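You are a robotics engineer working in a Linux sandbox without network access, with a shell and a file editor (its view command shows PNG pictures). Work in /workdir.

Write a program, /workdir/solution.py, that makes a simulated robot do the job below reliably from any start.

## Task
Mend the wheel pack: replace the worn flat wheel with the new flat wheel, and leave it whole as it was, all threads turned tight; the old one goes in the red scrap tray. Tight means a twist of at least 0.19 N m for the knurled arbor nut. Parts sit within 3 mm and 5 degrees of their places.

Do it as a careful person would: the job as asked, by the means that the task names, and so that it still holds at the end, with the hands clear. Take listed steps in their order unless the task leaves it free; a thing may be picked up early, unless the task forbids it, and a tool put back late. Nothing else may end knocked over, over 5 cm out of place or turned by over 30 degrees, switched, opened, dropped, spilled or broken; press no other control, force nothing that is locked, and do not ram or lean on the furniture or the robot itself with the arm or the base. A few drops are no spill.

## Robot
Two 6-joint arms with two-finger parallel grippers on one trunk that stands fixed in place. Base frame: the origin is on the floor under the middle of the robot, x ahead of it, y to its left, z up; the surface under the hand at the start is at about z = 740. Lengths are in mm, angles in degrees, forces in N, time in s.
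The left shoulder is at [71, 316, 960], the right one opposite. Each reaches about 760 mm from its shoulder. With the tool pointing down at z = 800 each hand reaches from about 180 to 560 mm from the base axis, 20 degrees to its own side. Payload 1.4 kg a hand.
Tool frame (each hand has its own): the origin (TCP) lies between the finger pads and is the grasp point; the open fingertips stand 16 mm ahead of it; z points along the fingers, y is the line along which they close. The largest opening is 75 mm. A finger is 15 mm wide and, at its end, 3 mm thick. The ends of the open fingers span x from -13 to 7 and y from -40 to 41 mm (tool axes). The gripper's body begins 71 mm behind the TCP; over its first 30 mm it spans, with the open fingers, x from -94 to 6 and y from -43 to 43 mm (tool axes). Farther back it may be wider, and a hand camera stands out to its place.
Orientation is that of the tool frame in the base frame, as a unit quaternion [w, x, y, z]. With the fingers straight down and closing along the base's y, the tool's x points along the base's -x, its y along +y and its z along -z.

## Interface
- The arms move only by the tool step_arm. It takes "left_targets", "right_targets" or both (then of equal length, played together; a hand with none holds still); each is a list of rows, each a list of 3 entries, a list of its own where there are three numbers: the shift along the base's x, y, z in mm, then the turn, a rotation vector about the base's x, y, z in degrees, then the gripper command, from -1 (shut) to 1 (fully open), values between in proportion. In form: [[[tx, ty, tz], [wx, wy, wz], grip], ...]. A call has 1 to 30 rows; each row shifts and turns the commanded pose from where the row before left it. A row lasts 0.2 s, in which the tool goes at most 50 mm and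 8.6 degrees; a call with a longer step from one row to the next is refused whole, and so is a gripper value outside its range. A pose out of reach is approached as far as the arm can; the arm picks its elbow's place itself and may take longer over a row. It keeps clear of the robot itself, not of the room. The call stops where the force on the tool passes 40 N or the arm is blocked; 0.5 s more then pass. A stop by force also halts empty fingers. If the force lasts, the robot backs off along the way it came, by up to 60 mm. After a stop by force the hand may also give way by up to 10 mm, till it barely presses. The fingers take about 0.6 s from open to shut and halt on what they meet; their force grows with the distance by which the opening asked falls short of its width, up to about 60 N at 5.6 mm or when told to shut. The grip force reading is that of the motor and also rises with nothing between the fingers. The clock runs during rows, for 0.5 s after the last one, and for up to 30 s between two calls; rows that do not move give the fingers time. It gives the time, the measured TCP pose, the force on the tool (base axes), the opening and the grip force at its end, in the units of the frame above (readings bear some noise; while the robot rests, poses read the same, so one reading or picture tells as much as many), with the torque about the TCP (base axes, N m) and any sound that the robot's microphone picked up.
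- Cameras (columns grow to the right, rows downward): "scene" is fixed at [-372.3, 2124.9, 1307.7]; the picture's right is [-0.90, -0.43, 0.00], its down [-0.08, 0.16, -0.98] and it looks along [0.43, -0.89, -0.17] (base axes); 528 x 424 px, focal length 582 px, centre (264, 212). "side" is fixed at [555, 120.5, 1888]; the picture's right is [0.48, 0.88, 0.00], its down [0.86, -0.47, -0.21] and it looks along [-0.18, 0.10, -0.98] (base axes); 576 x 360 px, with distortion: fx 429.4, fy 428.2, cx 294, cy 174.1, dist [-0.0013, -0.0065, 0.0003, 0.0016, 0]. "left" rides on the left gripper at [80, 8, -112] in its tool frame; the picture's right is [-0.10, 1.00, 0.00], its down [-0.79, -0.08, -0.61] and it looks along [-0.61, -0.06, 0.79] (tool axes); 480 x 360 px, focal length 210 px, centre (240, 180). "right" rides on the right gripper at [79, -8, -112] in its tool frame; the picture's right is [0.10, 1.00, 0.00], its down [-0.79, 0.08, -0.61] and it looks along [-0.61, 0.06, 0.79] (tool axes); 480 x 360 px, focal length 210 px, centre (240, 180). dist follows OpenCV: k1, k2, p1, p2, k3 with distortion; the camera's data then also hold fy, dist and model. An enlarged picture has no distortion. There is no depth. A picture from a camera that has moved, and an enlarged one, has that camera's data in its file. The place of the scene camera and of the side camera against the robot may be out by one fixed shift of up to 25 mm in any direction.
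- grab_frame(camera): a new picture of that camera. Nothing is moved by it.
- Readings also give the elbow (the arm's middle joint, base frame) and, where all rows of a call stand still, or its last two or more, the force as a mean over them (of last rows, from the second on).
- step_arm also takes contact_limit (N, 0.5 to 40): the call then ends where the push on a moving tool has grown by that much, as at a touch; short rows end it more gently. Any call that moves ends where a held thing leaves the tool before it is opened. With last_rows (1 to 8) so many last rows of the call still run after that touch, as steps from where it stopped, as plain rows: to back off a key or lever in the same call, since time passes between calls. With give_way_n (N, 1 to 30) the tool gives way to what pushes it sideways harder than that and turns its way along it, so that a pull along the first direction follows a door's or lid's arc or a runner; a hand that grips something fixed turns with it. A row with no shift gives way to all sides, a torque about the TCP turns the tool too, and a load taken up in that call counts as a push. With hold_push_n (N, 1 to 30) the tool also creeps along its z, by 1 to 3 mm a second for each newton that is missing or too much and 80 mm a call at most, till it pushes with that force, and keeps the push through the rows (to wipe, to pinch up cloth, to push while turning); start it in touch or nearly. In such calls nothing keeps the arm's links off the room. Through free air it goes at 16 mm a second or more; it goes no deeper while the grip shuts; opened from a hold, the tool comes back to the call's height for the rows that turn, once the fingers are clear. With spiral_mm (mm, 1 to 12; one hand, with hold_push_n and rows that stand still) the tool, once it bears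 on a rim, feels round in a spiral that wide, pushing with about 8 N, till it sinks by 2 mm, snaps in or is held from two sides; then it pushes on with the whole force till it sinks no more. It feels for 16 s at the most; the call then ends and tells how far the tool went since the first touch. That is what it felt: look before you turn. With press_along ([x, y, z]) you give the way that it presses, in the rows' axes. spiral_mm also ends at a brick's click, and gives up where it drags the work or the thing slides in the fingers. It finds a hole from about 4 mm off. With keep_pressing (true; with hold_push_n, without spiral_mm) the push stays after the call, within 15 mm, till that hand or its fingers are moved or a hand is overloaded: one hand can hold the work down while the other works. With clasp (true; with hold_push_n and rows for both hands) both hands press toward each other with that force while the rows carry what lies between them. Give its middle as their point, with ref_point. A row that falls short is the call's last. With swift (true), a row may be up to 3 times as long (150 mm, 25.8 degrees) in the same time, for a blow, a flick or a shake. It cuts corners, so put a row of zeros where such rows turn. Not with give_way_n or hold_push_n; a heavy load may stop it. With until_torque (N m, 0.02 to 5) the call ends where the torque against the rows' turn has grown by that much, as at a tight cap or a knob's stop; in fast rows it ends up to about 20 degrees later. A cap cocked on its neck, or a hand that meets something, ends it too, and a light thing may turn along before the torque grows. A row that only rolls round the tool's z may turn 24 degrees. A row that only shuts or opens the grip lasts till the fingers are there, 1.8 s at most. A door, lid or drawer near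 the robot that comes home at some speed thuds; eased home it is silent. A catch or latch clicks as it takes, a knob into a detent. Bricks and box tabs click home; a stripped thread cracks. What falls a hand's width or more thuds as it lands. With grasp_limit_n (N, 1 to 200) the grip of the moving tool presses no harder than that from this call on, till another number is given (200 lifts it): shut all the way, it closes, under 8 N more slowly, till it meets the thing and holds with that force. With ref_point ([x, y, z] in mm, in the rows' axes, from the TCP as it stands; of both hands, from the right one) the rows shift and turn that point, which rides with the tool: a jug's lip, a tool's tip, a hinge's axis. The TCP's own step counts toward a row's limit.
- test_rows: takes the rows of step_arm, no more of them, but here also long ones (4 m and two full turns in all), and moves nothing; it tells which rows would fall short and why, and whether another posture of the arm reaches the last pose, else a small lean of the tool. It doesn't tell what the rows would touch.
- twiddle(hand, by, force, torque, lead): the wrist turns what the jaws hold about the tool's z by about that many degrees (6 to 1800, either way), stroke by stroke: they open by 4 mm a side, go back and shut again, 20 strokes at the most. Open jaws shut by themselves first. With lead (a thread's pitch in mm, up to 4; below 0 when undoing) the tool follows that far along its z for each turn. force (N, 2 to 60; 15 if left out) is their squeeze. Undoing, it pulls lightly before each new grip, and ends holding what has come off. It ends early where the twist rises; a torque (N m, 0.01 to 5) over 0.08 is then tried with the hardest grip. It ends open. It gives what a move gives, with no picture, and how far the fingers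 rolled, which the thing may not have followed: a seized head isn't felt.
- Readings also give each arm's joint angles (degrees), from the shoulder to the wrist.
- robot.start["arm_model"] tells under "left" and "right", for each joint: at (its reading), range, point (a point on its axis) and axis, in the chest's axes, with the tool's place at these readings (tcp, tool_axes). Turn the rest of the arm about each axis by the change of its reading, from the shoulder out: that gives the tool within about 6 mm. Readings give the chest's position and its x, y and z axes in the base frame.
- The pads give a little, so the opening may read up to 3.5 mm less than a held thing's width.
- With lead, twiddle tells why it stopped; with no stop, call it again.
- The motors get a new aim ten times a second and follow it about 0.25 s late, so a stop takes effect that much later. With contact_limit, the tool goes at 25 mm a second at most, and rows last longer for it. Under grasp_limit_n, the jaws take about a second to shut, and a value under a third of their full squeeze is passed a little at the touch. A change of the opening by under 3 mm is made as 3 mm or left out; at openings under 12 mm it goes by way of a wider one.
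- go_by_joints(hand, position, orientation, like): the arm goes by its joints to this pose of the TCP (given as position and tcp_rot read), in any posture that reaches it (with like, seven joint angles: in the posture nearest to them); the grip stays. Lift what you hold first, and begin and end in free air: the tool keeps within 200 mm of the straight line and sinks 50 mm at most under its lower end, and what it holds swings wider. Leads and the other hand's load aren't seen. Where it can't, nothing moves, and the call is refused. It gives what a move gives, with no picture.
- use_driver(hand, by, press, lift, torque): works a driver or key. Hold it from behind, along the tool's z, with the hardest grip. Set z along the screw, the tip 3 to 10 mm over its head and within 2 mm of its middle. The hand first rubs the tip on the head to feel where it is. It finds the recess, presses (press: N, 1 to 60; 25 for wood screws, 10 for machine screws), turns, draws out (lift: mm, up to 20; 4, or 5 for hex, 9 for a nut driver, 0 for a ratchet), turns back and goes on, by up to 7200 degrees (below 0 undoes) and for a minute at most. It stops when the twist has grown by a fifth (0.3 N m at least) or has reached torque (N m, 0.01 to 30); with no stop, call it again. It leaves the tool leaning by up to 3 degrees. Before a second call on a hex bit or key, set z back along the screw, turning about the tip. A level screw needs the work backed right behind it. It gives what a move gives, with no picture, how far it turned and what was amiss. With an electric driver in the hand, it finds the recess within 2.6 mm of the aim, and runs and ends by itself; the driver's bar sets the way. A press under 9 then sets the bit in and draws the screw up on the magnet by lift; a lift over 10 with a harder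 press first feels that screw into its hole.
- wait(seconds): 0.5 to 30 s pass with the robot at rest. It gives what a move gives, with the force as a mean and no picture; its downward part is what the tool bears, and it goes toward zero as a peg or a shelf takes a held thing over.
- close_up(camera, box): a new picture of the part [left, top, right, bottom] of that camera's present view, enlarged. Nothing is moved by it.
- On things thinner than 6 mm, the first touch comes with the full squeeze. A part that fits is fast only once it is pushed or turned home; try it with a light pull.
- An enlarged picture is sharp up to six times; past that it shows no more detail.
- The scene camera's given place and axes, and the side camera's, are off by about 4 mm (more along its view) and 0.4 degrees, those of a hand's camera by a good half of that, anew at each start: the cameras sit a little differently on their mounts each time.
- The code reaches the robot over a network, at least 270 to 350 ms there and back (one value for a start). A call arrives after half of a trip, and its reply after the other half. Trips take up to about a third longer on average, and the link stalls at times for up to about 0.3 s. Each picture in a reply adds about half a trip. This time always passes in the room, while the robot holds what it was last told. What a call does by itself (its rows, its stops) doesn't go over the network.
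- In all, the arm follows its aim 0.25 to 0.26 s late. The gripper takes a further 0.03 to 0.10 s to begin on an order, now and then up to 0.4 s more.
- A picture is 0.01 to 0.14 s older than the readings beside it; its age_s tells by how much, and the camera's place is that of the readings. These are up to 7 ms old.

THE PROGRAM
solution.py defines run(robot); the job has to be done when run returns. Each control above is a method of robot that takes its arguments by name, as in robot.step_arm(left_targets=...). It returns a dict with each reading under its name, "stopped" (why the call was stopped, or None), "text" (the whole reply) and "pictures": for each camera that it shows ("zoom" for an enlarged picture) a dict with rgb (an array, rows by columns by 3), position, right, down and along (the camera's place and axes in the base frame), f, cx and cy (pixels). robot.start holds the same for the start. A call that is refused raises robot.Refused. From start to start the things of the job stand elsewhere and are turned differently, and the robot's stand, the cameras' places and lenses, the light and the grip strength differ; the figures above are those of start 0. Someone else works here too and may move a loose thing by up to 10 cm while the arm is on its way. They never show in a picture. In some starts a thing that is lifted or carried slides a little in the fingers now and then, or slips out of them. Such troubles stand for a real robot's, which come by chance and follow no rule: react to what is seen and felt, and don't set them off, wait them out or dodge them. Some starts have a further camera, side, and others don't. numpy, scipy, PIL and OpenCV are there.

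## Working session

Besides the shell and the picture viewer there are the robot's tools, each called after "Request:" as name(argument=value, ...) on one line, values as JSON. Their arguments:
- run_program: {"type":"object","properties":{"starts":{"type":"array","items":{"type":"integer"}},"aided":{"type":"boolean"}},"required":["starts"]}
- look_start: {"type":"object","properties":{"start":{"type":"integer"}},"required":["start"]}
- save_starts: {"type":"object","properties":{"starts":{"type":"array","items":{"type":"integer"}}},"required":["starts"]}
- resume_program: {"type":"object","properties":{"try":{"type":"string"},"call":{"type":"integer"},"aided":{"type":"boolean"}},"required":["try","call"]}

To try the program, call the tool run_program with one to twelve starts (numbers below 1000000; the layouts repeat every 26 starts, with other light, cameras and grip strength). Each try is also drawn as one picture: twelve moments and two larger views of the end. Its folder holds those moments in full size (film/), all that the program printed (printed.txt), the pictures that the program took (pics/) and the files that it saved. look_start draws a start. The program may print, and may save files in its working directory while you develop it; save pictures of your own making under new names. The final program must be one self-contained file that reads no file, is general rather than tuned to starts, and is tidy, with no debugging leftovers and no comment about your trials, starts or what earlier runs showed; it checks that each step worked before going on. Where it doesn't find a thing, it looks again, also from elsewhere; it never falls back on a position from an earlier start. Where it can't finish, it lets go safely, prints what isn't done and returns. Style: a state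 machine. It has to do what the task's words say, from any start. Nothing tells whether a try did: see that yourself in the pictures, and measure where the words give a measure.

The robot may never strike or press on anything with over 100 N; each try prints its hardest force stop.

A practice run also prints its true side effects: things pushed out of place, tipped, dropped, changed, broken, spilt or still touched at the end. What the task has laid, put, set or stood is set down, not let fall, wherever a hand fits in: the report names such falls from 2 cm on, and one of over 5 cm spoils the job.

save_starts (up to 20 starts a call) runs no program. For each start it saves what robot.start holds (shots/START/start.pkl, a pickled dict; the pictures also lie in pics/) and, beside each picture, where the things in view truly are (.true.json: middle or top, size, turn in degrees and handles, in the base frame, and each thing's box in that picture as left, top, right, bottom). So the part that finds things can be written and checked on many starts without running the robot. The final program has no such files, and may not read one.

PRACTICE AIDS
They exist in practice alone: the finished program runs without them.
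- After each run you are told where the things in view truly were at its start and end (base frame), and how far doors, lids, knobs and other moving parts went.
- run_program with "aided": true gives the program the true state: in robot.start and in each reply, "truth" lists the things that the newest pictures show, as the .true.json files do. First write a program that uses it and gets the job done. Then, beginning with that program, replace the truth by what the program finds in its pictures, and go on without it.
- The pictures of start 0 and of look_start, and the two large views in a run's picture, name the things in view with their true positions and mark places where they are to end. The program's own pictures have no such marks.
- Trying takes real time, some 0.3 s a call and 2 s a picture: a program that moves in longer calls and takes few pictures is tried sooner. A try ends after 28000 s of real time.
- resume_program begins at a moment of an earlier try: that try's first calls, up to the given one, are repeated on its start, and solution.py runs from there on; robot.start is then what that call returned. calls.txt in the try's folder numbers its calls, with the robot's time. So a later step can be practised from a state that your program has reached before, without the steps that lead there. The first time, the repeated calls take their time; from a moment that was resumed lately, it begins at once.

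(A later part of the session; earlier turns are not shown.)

```bash
cd /workdir && wc -l src/*.py && cat src/05_head.py src/10_geometry.py src/20_shapes.py
```

```text
    7 src/05_head.py
  103 src/10_geometry.py
  186 src/20_shapes.py
  209 src/30_vision.py
   95 src/35_table.py
  233 src/40_hand.py
  720 src/50_job.py
    3 src/90_run.py
 1556 total
"""Replaces the worn flat wheel of the wheel pack and scraps the old one.

The arms' readings are some millimetres and degrees off, so every grip and
every fit is steered by the hand's own camera: the known shapes of the things
are laid on the edges in its picture. The work is a state machine (class Job).
"""

from functools import cached_property

import cv2
import numpy as np
from scipy import ndimage
from scipy.spatial.transform import Rotation

# --------------------------------------------------------------------------
# Geometry. Poses are 4 x 4 matrices; lengths in mm, angles in degrees.
# --------------------------------------------------------------------------

TABLE = 740.0
UP = np.array([0.0, 0.0, 1.0])
FINGERS_DOWN = np.diag([-1.0, 1.0, -1.0])
norm = np.linalg.norm
inverse = np.linalg.inv


def turn(vector):
    return cv2.Rodrigues(np.radians(np.asarray(vector, float)))[0]


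def turn_vector(matrix):
    return np.degrees(Rotation.from_matrix(matrix).as_rotvec())


def pose(position=(0, 0, 0), rotation=None):
    T = np.eye(4)
    T[:3, 3] = position
    if rotation is not None:
        T[:3, :3] = rotation
    return T


def squared(T):
    """T with its axes made square again."""
    return pose(T[:3, 3], Rotation.from_matrix(T[:3, :3]).as_matrix())


def apply(T, points):
    return np.asarray(points, float) @ T[:3, :3].T + T[:3, 3]


def unit(v):
    return v / np.maximum(norm(v, axis=-1, keepdims=True), 1e-12)


def angle_between(a, b):
    return float(np.degrees(np.arctan2(norm(np.cross(a, b)), np.dot(a, b))))


def turn_onto(a, b):
    """The smallest rotation that takes direction a to direction b."""
    return turn(unit(np.cross(a, b)) * angle_between(a, b))


def attitude(heading, lean):
    """Tool axes with level jaws and the fingers leaning out from straight down."""
    return turn([0, 0, heading]) @ turn([0, -lean, 0]) @ FINGERS_DOWN


def shifted(T, shift):
    return pose(T[:3, 3] + shift, T[:3, :3])


def stepped(T, shift, rotation):
    return pose(T[:3, 3] + shift, turn(rotation) @ T[:3, :3])


def way_between(a, b):
    """The shift and the turn that lead from pose a to pose b."""
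    return b[:3, 3] - a[:3, 3], turn_vector(b[:3, :3] @ a[:3, :3].T)


def around(T, radius, low, high):
    """Points on a drum that stands at T."""
    a = np.radians(np.arange(0, 360, 30))
    return apply(T, np.vstack([np.c_[radius * np.cos(a), radius * np.sin(a), z + 0 * a] for z in (low, high)]))


def standing(place, height=0.0):
    """The upright pose over a place on the table."""
    return pose([place[0], place[1], TABLE + height])


def unspun(T):
    """The pose of a round thing, without the turn about its own axis."""
    return pose(T[:3, 3], turn_onto(UP, T[:3, 2]))


def apart(a, b):
    """The distance between two poses, seen from above."""
    return norm(a[:2, 3] - b[:2, 3])


def heading_of(T):
    return np.degrees(np.arctan2(-T[0, 1], T[1, 1]))


def tilt(T):
    return angle_between(UP, T[:3, 2])


# --------------------------------------------------------------------------
# Shapes of the things. Each has its origin in the middle of its underside.
# --------------------------------------------------------------------------

class Shape:
    """Edges to look for in a picture, and solids that can hide them."""

    def __init__(self):
        self.circles = []   # (x, y, z, radius)
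        self.lines = []     # (from, to)
        self.barrels = []   # (from, to, radius): round faces, seen by their outline
        self.cones = []     # (low, high, radius at low, radius at high, radius of the bore): solid
        self.boxes = []     # (low corner, high corner): solid
        self.by_outline = False

    def rings(self, *rings):
        self.circles += [(0, 0, z, r) for r, z in rings]
        return self

    def drum(self, radius, low, high, bore=0.0):
        self.barrels.append((UP * low, UP * high, radius))
        return self.cone(low, high, radius, radius, bore)

    def cone(self, low, high, r_low, r_high, bore=0.0):
        self.cones.append((low, high, r_low, r_high, bore))
        return self

    def box(self, low, high):
        self.boxes.append((np.array(low, float), np.array(high, float)))
        return self

    def frame(self, x, y, z, corner, radius):
        """Four rounded edges that run round a rectangle, without its corners."""
        for s in (-1, 1):
            self.barrels.append((np.array([s * x, corner - y, z]), np.array([s * x, y - corner, z]), radius))
            self.barrels.append((np.array([corner - x, s * y, z]), np.array([x - corner, s * y, z]), radius))
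        return self

    def add(self, other, lift=0.0):
        self.circles += [(x, y, z + lift, r) for x, y, z, r in other.circles]
        self.lines += [(a + UP * lift, b + UP * lift) for a, b in other.lines]
        self.barrels += [(a + UP * lift, b + UP * lift, r) for a, b, r in other.barrels]
        self.cones += [(a + lift, b + lift, *radii) for a, b, *radii in other.cones]
        self.boxes += [(a + UP * lift, b + UP * lift) for a, b in other.boxes]
        return self

    def edges(self, eye, spacing):
        """Points on the edges that the shape doesn't hide from eye, and their tangents."""
        runs = []
        for x, y, z, r in self.circles:
            a = np.linspace(0, 2 * np.pi, max(12, int(2 * np.pi * r / spacing)), endpoint=False)
            c, s = np.cos(a), np.sin(a)
            runs.append((np.c_[x + r * c, y + r * s, z + 0 * a], np.c_[-s, c, 0 * a]))
        lines = list(self.lines)
        for a, b, r in self.barrels:
            across = np.cross(unit(b - a), eye - a)
            toward = min(1.0, r / max(norm(across), 1e-6))
            for side in (-1, 1):
                out = r * (toward * unit(np.cross(across, b - a)) + side * np.sqrt(1 - toward ** 2) * unit(across))
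                lines.append((a + out, b + out))
        for a, b in lines:
            a, b = np.array(a, float), np.array(b, float)
            n = max(1, int(norm(b - a) / spacing))
            runs.append((a + np.outer((np.arange(n) + 0.5) / n, b - a), np.tile(unit(b - a), (n, 1))))
        points = np.vstack([p for p, _ in runs])
        tangents = np.vstack([t for _, t in runs])
        seen = ~self.hides(points, eye, -0.4)
        if self.by_outline:
            seen &= ~self.hides(points, 2 * points - eye, -0.4)
        return points[seen], tangents[seen]

    def hides(self, points, eye, margin):
        """Whether the solids, grown by margin, stand between eye and each point."""
        ray = eye - points
        ray = np.where(np.abs(ray) < 1e-6, 1e-6, ray)
        hidden = np.zeros(len(points), bool)
        for low, high, r_low, r_high, bore in self.cones:
            ta = (low - abs(margin) - points[:, 2]) / ray[:, 2]
            tb = (high + margin - points[:, 2]) / ray[:, 2]
            t0, t1 = np.maximum(np.minimum(ta, tb), 0), np.minimum(np.maximum(ta, tb), 1)
            nearest = -np.sum(points[:, :2] * ray[:, :2], 1) / np.sum(ray[:, :2] ** 2, 1)
            p = points + ray * np.array([t0, t1, np.clip(nearest, t0, t1)])[..., None]
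            r, wall = np.hypot(p[..., 0], p[..., 1]), np.interp(p[..., 2], [low, high], [r_low, r_high])
            hidden |= (t0 < t1) & (r < wall + margin).any(0) & (r > bore - margin).any(0)
        for low, high in self.boxes:
            ta, tb = (low - margin - points) / ray, (high + margin - points) / ray
            hidden |= np.maximum(np.minimum(ta, tb).max(1), 0) < np.minimum(np.maximum(ta, tb).min(1), 1)
        return hidden


class Thing(Shape):
    """Something on the table. band is the ring that bears its colour: inner radius, outer radius, height."""

    def __init__(self, name, colour, band, radius, height):
        super().__init__()
        self.name, self.colour, self.band, self.radius, self.height = name, colour, band, radius, height
        self.grip_level = None
        self.good_fit = 0.53 if radius > 30 else 0.62   # the share of its edges that a picture has to bear out

    def hub(self, foot, grip_level):
        """Adds the bored boss that makes a part's top. The fingertips reach down to grip_level on it."""
        self.grip_level, top = grip_level, self.height
        self.rings((BORE + 1, top), (BORE, top - 1), (BORE, 1), (19.35, top), (20, top - 0.65), (20, foot))
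        return self.drum(20, foot, top, BORE)


def flat_wheel(name, colour):
    wheel = Thing(name, colour, (43, 50, 10), 50, 21).hub(9.8, 12)
    return wheel.rings((50, 0), (50, 9.8), (43, 9.8)).drum(50, 0, 9.8, BORE)


def bevel_wheel():
    wheel = Thing("bevel wheel", "brown", (36, 44, 7), 45, 18).hub(8, 10)
    return wheel.rings((45, 0), (41, 8), (36, 8)).cone(0, 8, 45, 41, BORE)


def dish_wheel():
    wheel = Thing("dish wheel", "red", (37, 40, 8.8), 40, 16).hub(5.8, 8)
    return wheel.rings((40, 8.8), (37, 8.8), (33, 5.8)).cone(0, 5.8, 31, 37, BORE).cone(5.8, 8.8, 37, 40, 37)


def arbor_nut():
    nut = Thing("knurled arbor nut", "dark", (9, 18, 12), 19, 16)
    nut.grip_level = 4.5
    return nut.rings((18.7, 1.1), (18.7, 15.1), (18, 16), (8.9, 16), (8.25, 15.4)).drum(18.8, 0.5, 15.8, 8.25)


def scrap_tray():
    tray = Thing("red scrap tray", "red", (0, 82, 10), 98, 22)
    tray.by_outline = True
    a = np.radians(np.add.outer([0, 90, 180, 270], [0.1, 30, 60, 89.9]).ravel())
    rim = np.c_[60 * np.sign(np.cos(a)) + 10 * np.cos(a), 65 * np.sign(np.sin(a)) + 10 * np.sin(a), 0 * a]
    for z in (0.8, 21.4):
        tray.lines += zip(rim + UP * z, np.roll(rim, 1, 0) + UP * z)
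    for x, y in ((69.8, 66), (67, 72), (61, 74.8)):
        tray.box((-x, -y, 0.8), (x, y, 21.4))
    return tray


BORE = 10.2
SEAT = 44.0
SHOULDER = 107.0
ARBOR_TOP = 119.0
PITCH = 1.5
TRAY_FLOOR = 4.0

NEW = flat_wheel("new flat wheel", "green")
WORN = flat_wheel("worn flat wheel", "dark")
BEVEL = bevel_wheel()
SPACER = Thing("thick spacer", "blue", (12, 19, 9), 20, 10).hub(0.65, 2.5)
THIN_SPACER = Thing("thin spacer", None, None, 20, 8).hub(0.65, None)
DISH = dish_wheel()
NUT = arbor_nut()
TRAY = scrap_tray()
WORN_PACK = [WORN, BEVEL, SPACER, DISH, NUT]
MENDED_PACK = [NEW, BEVEL, SPACER, DISH, NUT]


def top_of(parts):
    return SEAT + sum(part.height for part in parts)


def stand_with(parts):
    """The bolted-down stand with these parts on its arbor, lowest first."""
    stand = Thing("wheel pack", "blue", (45, 70, 14), 85, 125)
    stand.frame(52.2, 62.1, 10.6, 3, 2.6).frame(52.2, 62.1, 2.6, 3, 2.6).box((-54.3, -64.3, 0.7), (54.3, 64.3, 13.3))
    stand.circles += [(x, y, z, r) for x in (-42.1, 42.1) for y in (-52.1, 52.1) for z, r in ((14.2, 5.45), (16.6, 3.25))]
    stand.rings((29, 13.9), (29, 18.25), (27.5, 20), (25, 20), (25, 35.3), (24.4, 36))
    stand.drum(29, 14, 18.25).drum(25, 20, 35.3).add(THIN_SPACER, SEAT - THIN_SPACER.height)
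    stand.drum(10, SEAT, SHOULDER).drum(7.8, SHOULDER + 2, ARBOR_TOP - 1.5).rings((10, SHOULDER), (6.2, ARBOR_TOP))
    for i, part in enumerate(parts):
        stand.add(part, top_of(parts[:i]))
    return stand


def fingers_at(opening):
    """The outline of both fingers as their camera sees it, in tool axes."""
    corners = [(-28.1, 0, -13), (-5.5, 0, 13), (5.5, 0, 13), (5.5, 2.8, 13.9),
               (5.9, 2.9, 12), (6.2, 7.55, -14.7), (6.6, 14.9, -33)]
    fingers = Shape()
    for side in (-1, 1):
        chain = [(x, side * (opening / 2 + y), z) for x, y, z in corners]
        fingers.lines += list(zip(chain, chain[1:]))
    return fingers
```

```bash
cd /workdir && cat src/30_vision.py src/35_table.py
```

```text
# --------------------------------------------------------------------------
# Vision: a shape's pose is found by laying its edges on those of a picture.
# --------------------------------------------------------------------------

# Cross-sections of a finger in tool axes: z, least x, greatest x, thickness.
FINGER = [(13, -5.5, 5.5, 3), (-15, -30, 6.5, 7.5), (-71, -84, 7.5, 31)]


def camera_of(picture):
    """The camera's pose as the arm's readings have it."""
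    return squared(pose(picture["position"], np.array([picture["right"], picture["down"], picture["along"]], float).T))


def best_of(fits):
    return max(fits, key=lambda fit: fit[1])


class View:
    """A picture of a hand camera, with the hand's readings beside it."""

    def __init__(self, picture, hand):
        self.rgb = np.asarray(picture["rgb"], np.uint8)
        self.height, self.width = self.rgb.shape[:2]
        self.f = float(picture["f"])
        self.centre = np.array([picture["cx"], picture["cy"]], float) - 0.5
        self.tool, self.camera, self.opening, self.wood = hand.pose, hand.pose @ hand.mount, hand.opening, hand.wood
        self.tone = cv2.GaussianBlur(self.rgb.astype(np.float32) + 25, (0, 0), 0.8)
        self.clear = self.clear_of_fingers()

    def pixels(self, points):
        """Where points given in the camera's axes lie in the picture."""
        return self.centre + self.f * points[..., :2] / np.maximum(points[..., 2:], 1.0)

    def project(self, points):
        return self.pixels(apply(inverse(self.camera), points))

    def clear_of_fingers(self):
        mask = np.ones((self.height, self.width), np.uint8)
        half = self.opening / 2
        solids = [[(x, y, z) for x in (-94, 12) for y in (-70, 70) for z in (-68, -110)]]
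        for side in (-1, 1):
            for pair in zip(FINGER, FINGER[1:]):
                solids.append([(x, side * y, z + 1.5) for z, x0, x1, thick in pair
                               for x in (x0 - 1, x1 + 1) for y in (half - 1.5, half + thick + 2)])
        for solid in solids:
            corners = np.clip(self.project(apply(self.tool, solid)), -9000, 9000)
            cv2.fillConvexPoly(mask, cv2.convexHull(corners.astype(np.int32)), 0)
        mask[:3] = mask[-3:] = mask[:, :3] = mask[:, -3:] = 0
        return mask.astype(bool)

    def is_clear(self, uv):
        u = np.clip(np.rint(uv[..., 0]), 0, self.width - 1).astype(int)
        v = np.clip(np.rint(uv[..., 1]), 0, self.height - 1).astype(int)
        return self.clear[v, u]

    def outline(self, shape, T, others):
        """The edge points of shape, at T in the camera's axes, that this picture can show."""
        eye = inverse(T)[:3, 3]
        points, tangents = shape.edges(eye, np.clip(5 * norm(eye) / self.f, 1.0, 4.0))
        P = apply(T, points)
        keep = self.is_clear(self.pixels(P)) & (P[:, 2] > 20)
        for other, where in others:
            back = inverse(where) @ self.camera
            keep &= ~other.hides(apply(back, P), back[:3, 3], 1.0)
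        return points[keep], tangents[keep]

    def normals(self, T, points, tangents):
        P = apply(T, points)
        uv = self.pixels(P)
        along = unit(self.pixels(apply(T, points + 0.05 * tangents)) - uv)
        return P, uv, np.c_[-along[:, 1], along[:, 0]]

    def steps_across(self, uv, normal, reach):
        """Edges met along each normal: their offsets in pixels and their clearness from 0 to 1."""
        s = np.arange(-reach - 2, reach + 3, dtype=float)
        along = np.c_[normal[:, 1], -normal[:, 0]]
        line = uv[:, None] + s[None, :, None] * normal[:, None]
        profile = 0
        for k in (-3, -1.5, 0, 1.5, 3):
            at = (line + k * along[:, None]).astype(np.float32)
            profile = profile + cv2.remap(self.tone, at, None, cv2.INTER_LINEAR, borderMode=cv2.BORDER_REPLICATE) / 5
        g = norm(profile[:, 2:] - profile[:, :-2], axis=2) / 2
        a, b, c = g[:, :-2], g[:, 1:-1], g[:, 2:]
        peak = (b > a) & (b >= c) & self.is_clear(line[:, 2:-2])
        offset = s[2:-2] + np.clip(0.5 * (c - a) / np.maximum(2 * b - a - c, 1e-6), -0.5, 0.5)
        contrast = norm(np.log(profile[:, 3:-1] / profile[:, 1:-3]), axis=2) / 2
        return offset, peak * contrast ** 2 / (contrast ** 2 + 0.05 ** 2)

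    def refine(self, shape, T, prior, others, reaches, sway, slack):
        """Pulls the pose T onto the edges nearby. sway and slack are the doubt about prior's axes and place."""
        for reach in reaches:
            points, tangents = self.outline(shape, T, others)
            if len(points) < 20:
                break
            _, uv0, normal = self.normals(T, points, tangents)
            offset, strength = self.steps_across(uv0, normal, reach)
            rows = np.arange(len(points))
            for width in np.array([0.5, 0.4, 0.3, 0.25]) * reach:
                P = apply(T, points)
                gap = offset - np.sum((self.pixels(P) - uv0) * normal, 1)[:, None]
                pull = strength * np.exp(-0.5 * (gap / width) ** 2)
                best = pull.argmax(1)
                error, weight = gap[rows, best], pull[rows, best] / max(width, 1.5) ** 2
                g = self.f / P[:, 2:] * np.c_[normal, -np.sum(normal * P[:, :2], 1) / P[:, 2]]
                J = np.c_[g, np.radians(np.cross(P - T[:3, 3], g))]
                stiffness = np.repeat([slack ** -2.0, sway ** -2.0], 3)
                off = np.r_[prior[:3, 3] - T[:3, 3], turn_vector(prior[:3, :3] @ T[:3, :3].T)]
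                step = np.linalg.solve((J.T * weight) @ J + np.diag(stiffness), J.T @ (weight * error) + stiffness * off)
                T = pose(T[:3, 3] + step[:3], turn(step[3:]) @ T[:3, :3])
        return T

    def support(self, shape, T, others, play=0.4):
        """The share of the shape's edges that the picture bears out, to within about play (mm)."""
        points, tangents = self.outline(shape, T, others)
        if len(points) < 20:
            return 0.0
        P, uv, normal = self.normals(T, points, tangents)
        width = max(1.0, play * self.f / P[:, 2].mean())
        offset, strength = self.steps_across(uv, normal, int(2 * width) + 2)
        return float((strength * np.exp(-0.5 * (offset / width) ** 2)).max(1).mean())

    @cached_property
    def edge_maps(self):
        """Half-size maps of how clearly an edge of each of eight directions passes nearby."""
        small = np.log(cv2.resize(self.tone, None, fx=0.5, fy=0.5, interpolation=cv2.INTER_AREA))
        gx, gy = (cv2.Sobel(small, cv2.CV_32F, *d, scale=0.125) for d in ((1, 0), (0, 1)))
        xx, yy, xy = (gx * gx).sum(2), (gy * gy).sum(2), (gx * gy).sum(2)
        direction = 0.5 * np.arctan2(2 * xy, xx - yy)
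        strength = (xx + yy) / (xx + yy + 0.1 ** 2) * self.clear[::2, ::2][:len(xx), :xx.shape[1]]
        maps = np.array([strength * np.cos(direction - k * np.pi / 8) ** 8 for k in range(8)])
        return np.array([cv2.GaussianBlur(m, (0, 0), 1.0) for m in maps - maps.mean(0)])

    def candidates(self, shape, T, others, span, count):
        """The likeliest poses within span (mm, across the line of sight) of T."""
        points, tangents = self.outline(shape, T, others)
        if len(points) < 20:
            return []
        middle = apply(T, points).mean(0)
        n = int(np.clip(span * self.f / middle[2] / 2, 3, 60))
        pad = 2 * n + 40
        maps = np.pad(self.edge_maps, ((0, 0), (pad, pad), (pad, pad)))
        every = max(1, len(points) // 250)
        found = []
        for roll in (-4, 0, 4):
            for scale in (0.94, 1.0, 1.06):
                S = pose(middle * (scale - 1), turn(unit(middle) * roll)) @ T
                _, uv, normal = self.normals(S, points[::every], tangents[::every])
                bins = np.rint(np.arctan2(normal[:, 1], normal[:, 0]) * 8 / np.pi).astype(int) % 8
                cells = np.clip(np.rint(uv / 2 - 0.25), -30, [self.width / 2 + 30, self.height / 2 + 30]).astype(int) + pad
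                score = sum(maps[k, v - n:v + n + 1, u - n:u + n + 1] for k, (u, v) in zip(bins, cells))
                peaks = np.argwhere(score == ndimage.maximum_filter(score, 7))
                for v, u in sorted(peaks, key=lambda p: -score[tuple(p)])[:2]:
                    aim = middle + np.array([u - n, v - n, 0]) * 2 * middle[2] / self.f
                    found.append((score[v, u], pose(rotation=turn_onto(middle, aim)) @ S))
        return [S for _, S in sorted(found, key=lambda c: -c[0])[:count]]

    def find(self, shape, guess, span=0.0, others=(), sway=4.0, slack=20.0):
        """The pose of shape near guess, and how well the picture bears it out."""
        prior = squared(inverse(self.camera) @ guess)
        starts = [prior] + (self.candidates(shape, prior, others, span, 4) if span else [])
        fits = [self.refine(shape, T, prior, others, (12, 8, 5, 3), sway, max(slack, span)) for T in starts]
        return best_of((self.camera @ T, self.support(shape, T, others)) for T in fits)

    @cached_property
    def hsv(self):
        return cv2.split(cv2.cvtColor(self.rgb.astype(np.float32) / 255, cv2.COLOR_RGB2HSV))

    def tone_of_wood(self):
        """The hue, saturation and brightness that the table has in this camera."""
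        hue, saturation, _ = self.hsv
        woody = (hue > 22) & (hue < 55) & (saturation > 0.25) & self.clear
        return [np.median(channel[woody]) for channel in self.hsv] if woody.mean() > 0.03 else self.wood

    def colour(self, name):
        """Which pixels have this colour."""
        (hue, saturation, value), wood = self.hsv, self.wood
        if name == "wood":
            return (hue > wood[0] - 13) & (hue < 66) & (saturation > 0.45 * wood[1]) & (value > 0.45 * wood[2])
        if name == "dark":
            return (value < 0.55 * wood[2]) & (saturation * value < 0.16)
        low, high, least = {"red": (-30, 14, 0.25), "brown": (8, wood[0] - 6, 0.3),
                            "green": (80, 175, 0.22), "blue": (190, 240, 0.35)}[name]
        return ((hue - low) % 360 < high - low) & (saturation > least) & (value > 0.1)

    def keep_outlines(self, colour):
        """From now on the only edges are the outlines of the patches of this colour."""
        patches = ndimage.binary_fill_holes(ndimage.binary_closing(cv2.medianBlur(np.uint8(self.colour(colour)), 3), iterations=2))
        self.tone = cv2.GaussianBlur(np.dstack([np.float32(60 + 60 * patches)] * 3), (0, 0), 1.0)

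    def sample(self, mask, points, others=()):
        """Whether each point shows in the mask, and whether it shows in the picture at all."""
        uv = self.project(points)
        shown = self.is_clear(uv) & (apply(inverse(self.camera), points)[:, 2] > 20)
        for other, where in others:
            back = inverse(where)
            shown &= ~other.hides(apply(back, points), apply(back, self.camera[:3, 3]), 3.0)
        u, v = np.rint(uv[shown]).astype(int).T
        hit = np.zeros(len(points), bool)
        hit[shown] = mask[v, u]
        return hit, shown

    def has_colour(self, thing, T, others=()):
        if thing.by_outline:
            return True
        inner, outer, level = thing.band
        hit, shown = self.sample(self.colour(thing.colour), around(T, 0.35 * inner + 0.65 * outer, level, level), others)
        return hit.sum() >= 0.4 * shown.sum()


# --------------------------------------------------------------------------
# A map of the table: where it is bare, and how high things stand on it.
# --------------------------------------------------------------------------

class TableMap:
    CELL = 4.0
    CORNER = np.array([120.0, -760.0])
    SIZE = (200, 380)

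    def __init__(self):
        self.xy = self.CORNER + self.CELL * np.moveaxis(np.indices(self.SIZE), 0, -1)
        self.bare = np.zeros(self.SIZE, bool)
        self.seen = np.zeros(self.SIZE, bool)

    def lay_out(self, view, colour, level, others):
        """The cells that show this colour at this height over the table, and those in view."""
        points = np.c_[self.xy.reshape(-1, 2), np.full(self.bare.size, TABLE + level)]
        hit, shown = view.sample(view.colour(colour), points, others)
        shown &= norm(points - view.camera[:3, 3], axis=1) < 2.6 * (view.camera[2, 3] - TABLE)
        return (hit & shown).reshape(self.SIZE), shown.reshape(self.SIZE)

    def update(self, sights):
        """Redraws what these views show, trusting the nearer one. Each comes with the things that block its sight."""
        bare, shown = map(np.array, zip(*(self.lay_out(view, "wood", 0, others) for view, others in sights)))
        distance = np.where(shown, [self.distance(view.camera[:3, 3]) for view, _ in sights], np.inf)
        clutter = (shown & ~bare & (distance < 1.25 * distance.min(0))).any(0)
        self.bare = np.where(shown.any(0), ~ndimage.binary_opening(clutter, np.ones((3, 3))), self.bare)
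        self.seen |= shown.any(0)

    def distance(self, place):
        return norm(self.xy - place[:2], axis=2)

    def at(self, layer, points):
        cells = np.clip(np.rint((points[..., :2] - self.CORNER) / self.CELL), 0, np.array(self.SIZE) - 1).astype(int)
        return layer[cells[..., 0], cells[..., 1]]

    def vacate(self, place, radius):
        """Marks as bare the place from which a thing was taken."""
        self.bare |= (self.distance(place) < radius) & self.top()

    def top(self):
        """The cells of the table's top, bare or not."""
        top = np.zeros(self.SIZE, np.uint8)
        patches, count = ndimage.label(ndimage.binary_opening(self.bare, iterations=3))
        if count:
            largest = patches == np.bincount(patches[patches > 0]).argmax()
            cv2.fillConvexPoly(top, cv2.convexHull(np.argwhere(largest)[:, ::-1].astype(np.int32)), 1)
        return top.astype(bool)

    def room(self, things):
        """Each cell's distance from the nearest thing or edge of the table."""
        room = ndimage.distance_transform_edt(self.bare & ndimage.binary_erosion(self.top(), iterations=5)) * self.CELL
        for thing, T in things:
            room = np.minimum(room, self.distance(T[:3, 3]) - max(thing.radius, 35))
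        return room

    def heights(self, things, berth, without=None):
        """How high things stand within berth of each cell. An unknown thing counts as the taller, the wider it is."""
        unknown = self.seen & ~self.bare & ndimage.binary_erosion(self.top(), iterations=4)
        for thing, T in things:
            unknown &= self.distance(T[:3, 3]) > thing.radius + 20
        unknown = ndimage.binary_opening(unknown, np.ones((5, 5)))
        heights = unknown * np.maximum(65, 2 * self.CELL * ndimage.distance_transform_edt(unknown))
        for thing, T in things:
            if thing is without:
                continue
            local, radius = (self.xy - T[:2, 3]) @ T[:2, :2], self.distance(T[:3, 3])
            for _, high, r_low, r_high, _ in thing.cones:
                heights = np.maximum(heights, (high + max(0, T[2, 3] - TABLE)) * (radius < max(r_low, r_high)))
            for low, high in thing.boxes:
                heights = np.maximum(heights, high[2] * np.all((local > low[:2] - 2) & (local < high[:2] + 2), 2))
        size = 2 * int(berth / self.CELL) + 1
        return cv2.dilate(heights.astype(np.float32), cv2.getStructuringElement(cv2.MORPH_ELLIPSE, (size, size)))

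    def likely_places(self, view, thing, others):
        """The places where the view shows a band of the thing's colour and size, the likeliest first."""
        inner, outer, level = thing.band
        hit, shown = self.lay_out(view, thing.colour, level, others)
        n = int((outer + 30) / self.CELL)
        r = norm(np.indices((2 * n + 1, 2 * n + 1)) - n, axis=0) * self.CELL

        def share(low, high):
            ring = ((r >= low) & (r <= high)).astype(np.float32)
            hits, cells = (cv2.filter2D(m.astype(np.float32), -1, ring, borderType=cv2.BORDER_CONSTANT) for m in (hit, shown))
            return hits / np.maximum(cells, 0.5 * ring.sum() + 1)

        score = share(inner - 3, outer + 3) - share(outer + 14, outer + 28) - share(0, inner - 16)
        peaks = np.argwhere((score == ndimage.maximum_filter(score, 15)) & (score > 0.1))
        places = []
        for cell in sorted(map(tuple, peaks), key=lambda c: -score[c]):
            if all(norm(self.xy[cell] - other) > 30 for other in places):
                places.append(self.xy[cell])
        return places
```

```bash
cd /workdir && cat src/40_hand.py
```

```text
# --------------------------------------------------------------------------
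# One arm with its gripper and camera.
# --------------------------------------------------------------------------

FULL_OPENING = 75.0
READY_OPENING = 56.0
GRIP_FORCE = 50.0
FINGERTIP = np.array([5.5, 0.0, 13.0])
# Points on the underside of the fingers, the gripper's body and the camera, in tool axes.
FINGER_POINTS = np.array([(x, side * y, z) for side in (-1, 1) for z, back, y in
                          ((13, -6, 31), (-15, -30, 36), (-45, -55, 48), (-71, -94, 58), (-71, -94, 20))
                          for x in np.linspace(back, 6, 4)])
CAMERA_POINTS = np.array([(x, y, z) for x, z in ((40, -112), (70, -98), (98, -104), (116, -126)) for y in (-26, 0, 26)])


class Setback(Exception):
    """A step didn't work. The job takes stock and tries again."""


class Arm:
    """Tells from the arm's model which poses it reaches."""

    STRAIGHTEST_ELBOW = 24.0

    def __init__(self, model, chest):
        self.home, self.limits = np.array(model["at"], float), np.array(model["range"], float)
        self.points, self.axes = apply(chest, model["point"]), np.array(model["axis"], float) @ chest[:3, :3].T
        self.tool = squared(chest @ pose(model["tcp"], np.array(model["tool_axes"], float).T))
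        self.moving = [i for i, axis in enumerate(self.axes) if norm(axis) > 0.5]
        self.base = self.points[0]

    def forward(self, angles):
        """The tool's pose, and how it changes with each joint."""
        T, hinges = np.eye(4), []
        for i in self.moving:
            hinges.append((T[:3, :3] @ self.axes[i], apply(T, self.points[i])))
            R = turn(unit(self.axes[i]) * (angles[i] - self.home[i]))
            T = T @ pose(self.points[i] - R @ self.points[i], R)
        T = T @ self.tool
        axes, points = (np.array(column) for column in zip(*hinges))
        return T, np.c_[np.cross(axes, T[:3, 3] - points), 200 * axes].T

    def margin(self, goal):
        """The degrees that the tightest joint has left at this pose; below 0 where it is out of reach."""
        angles = np.array([0.0, 40, 0, 90, 50, 90, 0])
        for _ in range(25):
            T, J = self.forward(angles)
            error = np.r_[goal[:3, 3] - T[:3, 3], 200 * cv2.Rodrigues(goal[:3, :3] @ T[:3, :3].T)[0].ravel()]
            if norm(error) < 0.3:
                left = np.minimum(angles - self.limits[:, 0], self.limits[:, 1] - angles)[self.moving]
                return min(left.min(), angles[3] - self.STRAIGHTEST_ELBOW)
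            step = np.degrees(np.linalg.solve(J.T @ J + 25 * np.eye(len(self.moving)), J.T @ error))
            angles[self.moving] += step * min(1.0, 25 / np.abs(step).max())
            angles = np.clip(angles, self.limits[:, 0], self.limits[:, 1])
        return -1.0


class Hand:
    """Poses here are the readings corrected by what the hand's camera last showed."""

    def __init__(self, robot, side):
        start = robot.start
        self.robot, self.side = robot, side
        self.arm = Arm(start["arm_model"][side], pose(start["chest position"], np.array(start["chest axes"], float).T))
        self.outward = 1.0 if side == "left" else -1.0
        self.shift, self.twist = np.zeros(3), np.eye(3)
        self.jaws = FULL_OPENING
        self.part = self.in_hand = None
        self.note(start)
        self.aim = self.read
        self.mount = self.given_mount = inverse(self.read) @ camera_of(start["pictures"][side])
        self.wood = (35.0, 0.5, 0.75)
        self.lens = View(start["pictures"][side], self)

    def note(self, reply):
        w, x, y, z = reply[self.side + "_tcp_rot"]
        self.read = pose(reply[self.side + "_position"], Rotation.from_quat([x, y, z, w]).as_matrix())
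        self.opening = reply[self.side + "_grip_width"]
        self.torque = reply[self.side + "_torque"][2]

    def corrected(self, T):
        return pose(T[:3, 3] + self.shift, self.twist @ T[:3, :3])

    def uncorrected(self, T):
        return pose(T[:3, 3] - self.shift, self.twist.T @ T[:3, :3])

    @property
    def pose(self):
        return self.corrected(self.read)

    @property
    def lag(self):
        """How far the tool stands from where it was told to go."""
        return self.read[:3, 3] - self.aim[:3, 3]

    @property
    def held(self):
        """The pose of the held part."""
        return self.pose @ self.in_hand

    @property
    def grips_hub(self):
        return self.jaws == 0 and 32 < self.opening < 44

    @property
    def load(self):
        """The held part with its pose, as a list of the things that block the camera's sight."""
        return [(self.part, self.held)] if self.part else []

    def margin(self, goal):
        """The joints' margin, both by the readings and as the arm truly stands."""
        return min(self.arm.margin(self.uncorrected(goal)), self.arm.margin(goal))

    def bearing(self, T):
        """The heading from the shoulder to T."""
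        return np.degrees(np.arctan2(T[1, 3] - self.arm.base[1], T[0, 3] - self.arm.base[0]))

    def underside(self):
        points = [FINGER_POINTS, CAMERA_POINTS]
        if self.part:
            points += [around(self.in_hand, share * self.part.radius, 0, 0) for share in (0.1, 0.5, 1.0)]
        return np.vstack(points)

    def trim(self, seen, known):
        """Corrects the readings so that a thing seen at one pose lies at its known one."""
        true = squared(known @ inverse(seen) @ self.pose)
        self.shift, self.twist = true[:3, 3] - self.read[:3, 3], true[:3, :3] @ self.read[:3, :3].T

    def level_by(self, seen):
        """Corrects the readings by a thing that lies flat on the table, and gives that thing's pose."""
        R, tool = turn_onto(seen[:3, 2], UP), self.pose[:3, 3]
        known = standing(tool + R @ (seen[:3, 3] - tool)) @ pose(rotation=R @ seen[:3, :3])
        self.trim(seen, known)
        return known

    def row(self, shift=(0, 0, 0), rotation=(0, 0, 0)):
        return [[float(s) for s in shift], [float(r) for r in rotation], 2 * self.jaws / FULL_OPENING - 1]

    def send(self, rows, **options):
        """Plays the rows. Tells whether the twist that was asked for ended them."""
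        for first in range(0, len(rows), 30):
            batch = rows[first:first + 30]
            reply = self.robot.step_arm(**{self.side + "_targets": batch}, **options)
            self.note(reply)
            for shift, rotation, _ in batch:
                self.aim = stepped(self.aim, shift, rotation)
            stopped = reply["stopped"] or ("out of reach" if "out of reach" in reply["text"] else None)
            if stopped:
                self.aim = self.read
            if self.part and (not self.grips_hub or "left the tool" in (stopped or "")):
                raise Setback(f"the {self.part.name} slipped out of the {self.side} hand")
            if stopped and "until_torque" in options and "torque" in stopped:
                return True
            if stopped:
                raise Setback(f"the {self.side} hand didn't get there: {stopped}")
        return False

    def move(self, *goals, step=30.0, swing=8.3, first=0, fine=False, **options):
        """Goes through the goals on straight lines, after first rows in which only the jaws move.

        A fine move also makes up for the lag that friction has left.
        """
        rows, here = [self.row()] * first, self.aim
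        if fine:
            here = shifted(here, np.clip(self.lag, -4, 4))
        for goal in map(self.uncorrected, goals):
            shift, rotation = way_between(here, goal)
            for left in range(int(max(1, np.ceil(norm(shift) / step), np.ceil(norm(rotation) / swing))), 0, -1):
                shift, rotation = np.round(np.array(way_between(here, goal)) / left, 1)
                rows.append(self.row(shift, rotation))
                here = stepped(here, shift, rotation)
        return self.send(rows, **options)

    def shut(self):
        """Shuts the jaws. Tells whether they hold something as wide as a hub."""
        self.jaws = 0.0
        self.send([self.row()] * 2, grasp_limit_n=GRIP_FORCE)
        return self.grips_hub

    def let_go(self):
        """Takes the strain off the arm, then opens the jaws."""
        self.move(self.pose)
        self.part, self.jaws = None, READY_OPENING
        self.send([self.row()] * 2)

    def pulls_free(self):
        """Whether what the jaws grip follows a light pull upward."""
        gripped = self.pose
        self.move(shifted(gripped, UP * 8), step=2)
        return self.pose[2, 3] - gripped[2, 3] > 4.5

    def look(self, points=None, border=0.0):
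        """A picture, enlarged round these points if any are given."""
        if points is None:
            picture = self.robot.grab_frame(camera=self.side)["pictures"][self.side]
        else:
            size = np.array([self.lens.width, self.lens.height])
            P = apply(inverse(self.pose @ self.mount), points)
            uv = np.clip(self.lens.pixels(np.vstack([P - [border, border, 0], P + [border, border, 0]])), 0, size)
            half = size / 2 * np.clip((np.ptp(uv, axis=0) / size).max(), 1 / 6, 1)
            middle = np.clip((uv.min(0) + uv.max(0)) / 2, half, size - half)
            box = [int(round(c)) for c in np.r_[middle - half, middle + half]]
            picture = self.robot.close_up(camera=self.side, box=box)["pictures"]["zoom"]
        self.read = camera_of(picture) @ inverse(self.given_mount)
        return View(picture, self)

    def look_at(self, shape, guess, span):
        points, _ = shape.edges((inverse(guess) @ self.pose @ self.mount)[:3, 3], 6.0)
        return self.look(apply(guess, points), span + 2)

    def find_own_fingers(self):
        """Learns how the camera sits on its mount from where it sees the fingertips."""
        half = self.opening / 2 + 12
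        view = self.look(apply(self.pose, [(5, y, z) for y in (-half, half) for z in (-25, 24)]))
        view.clear[3:-3, 3:-3] = True
        seen, support = view.find(fingers_at(self.opening), self.pose, span=7, sway=0.2, slack=3)
        if support < 0.65 or norm(seen[:3, 3] - self.pose[:3, 3]) > 14:
            return False
        self.mount = inverse(seen) @ view.camera
        return True

    def study_load(self):
        """Measures how the part sits in the fingers, in which it may have slid or tipped."""
        for span, tips in ((5, [0]), (14, [0, -14, 14, -28, 28])):
            view, hub = self.look_at(self.part, self.held, span), self.pose @ pose(FINGERTIP * UP)
            guesses = [hub @ pose(rotation=turn([0, tip, 0])) @ inverse(hub) @ self.held for tip in tips]
            seen, support = best_of(view.find(self.part, guess, span, sway=span) for guess in guesses)
            if support > self.part.good_fit:
                self.in_hand = inverse(self.pose) @ seen
                return
        raise Setback(f"the {self.part.name} can't be made out in the fingers")
```

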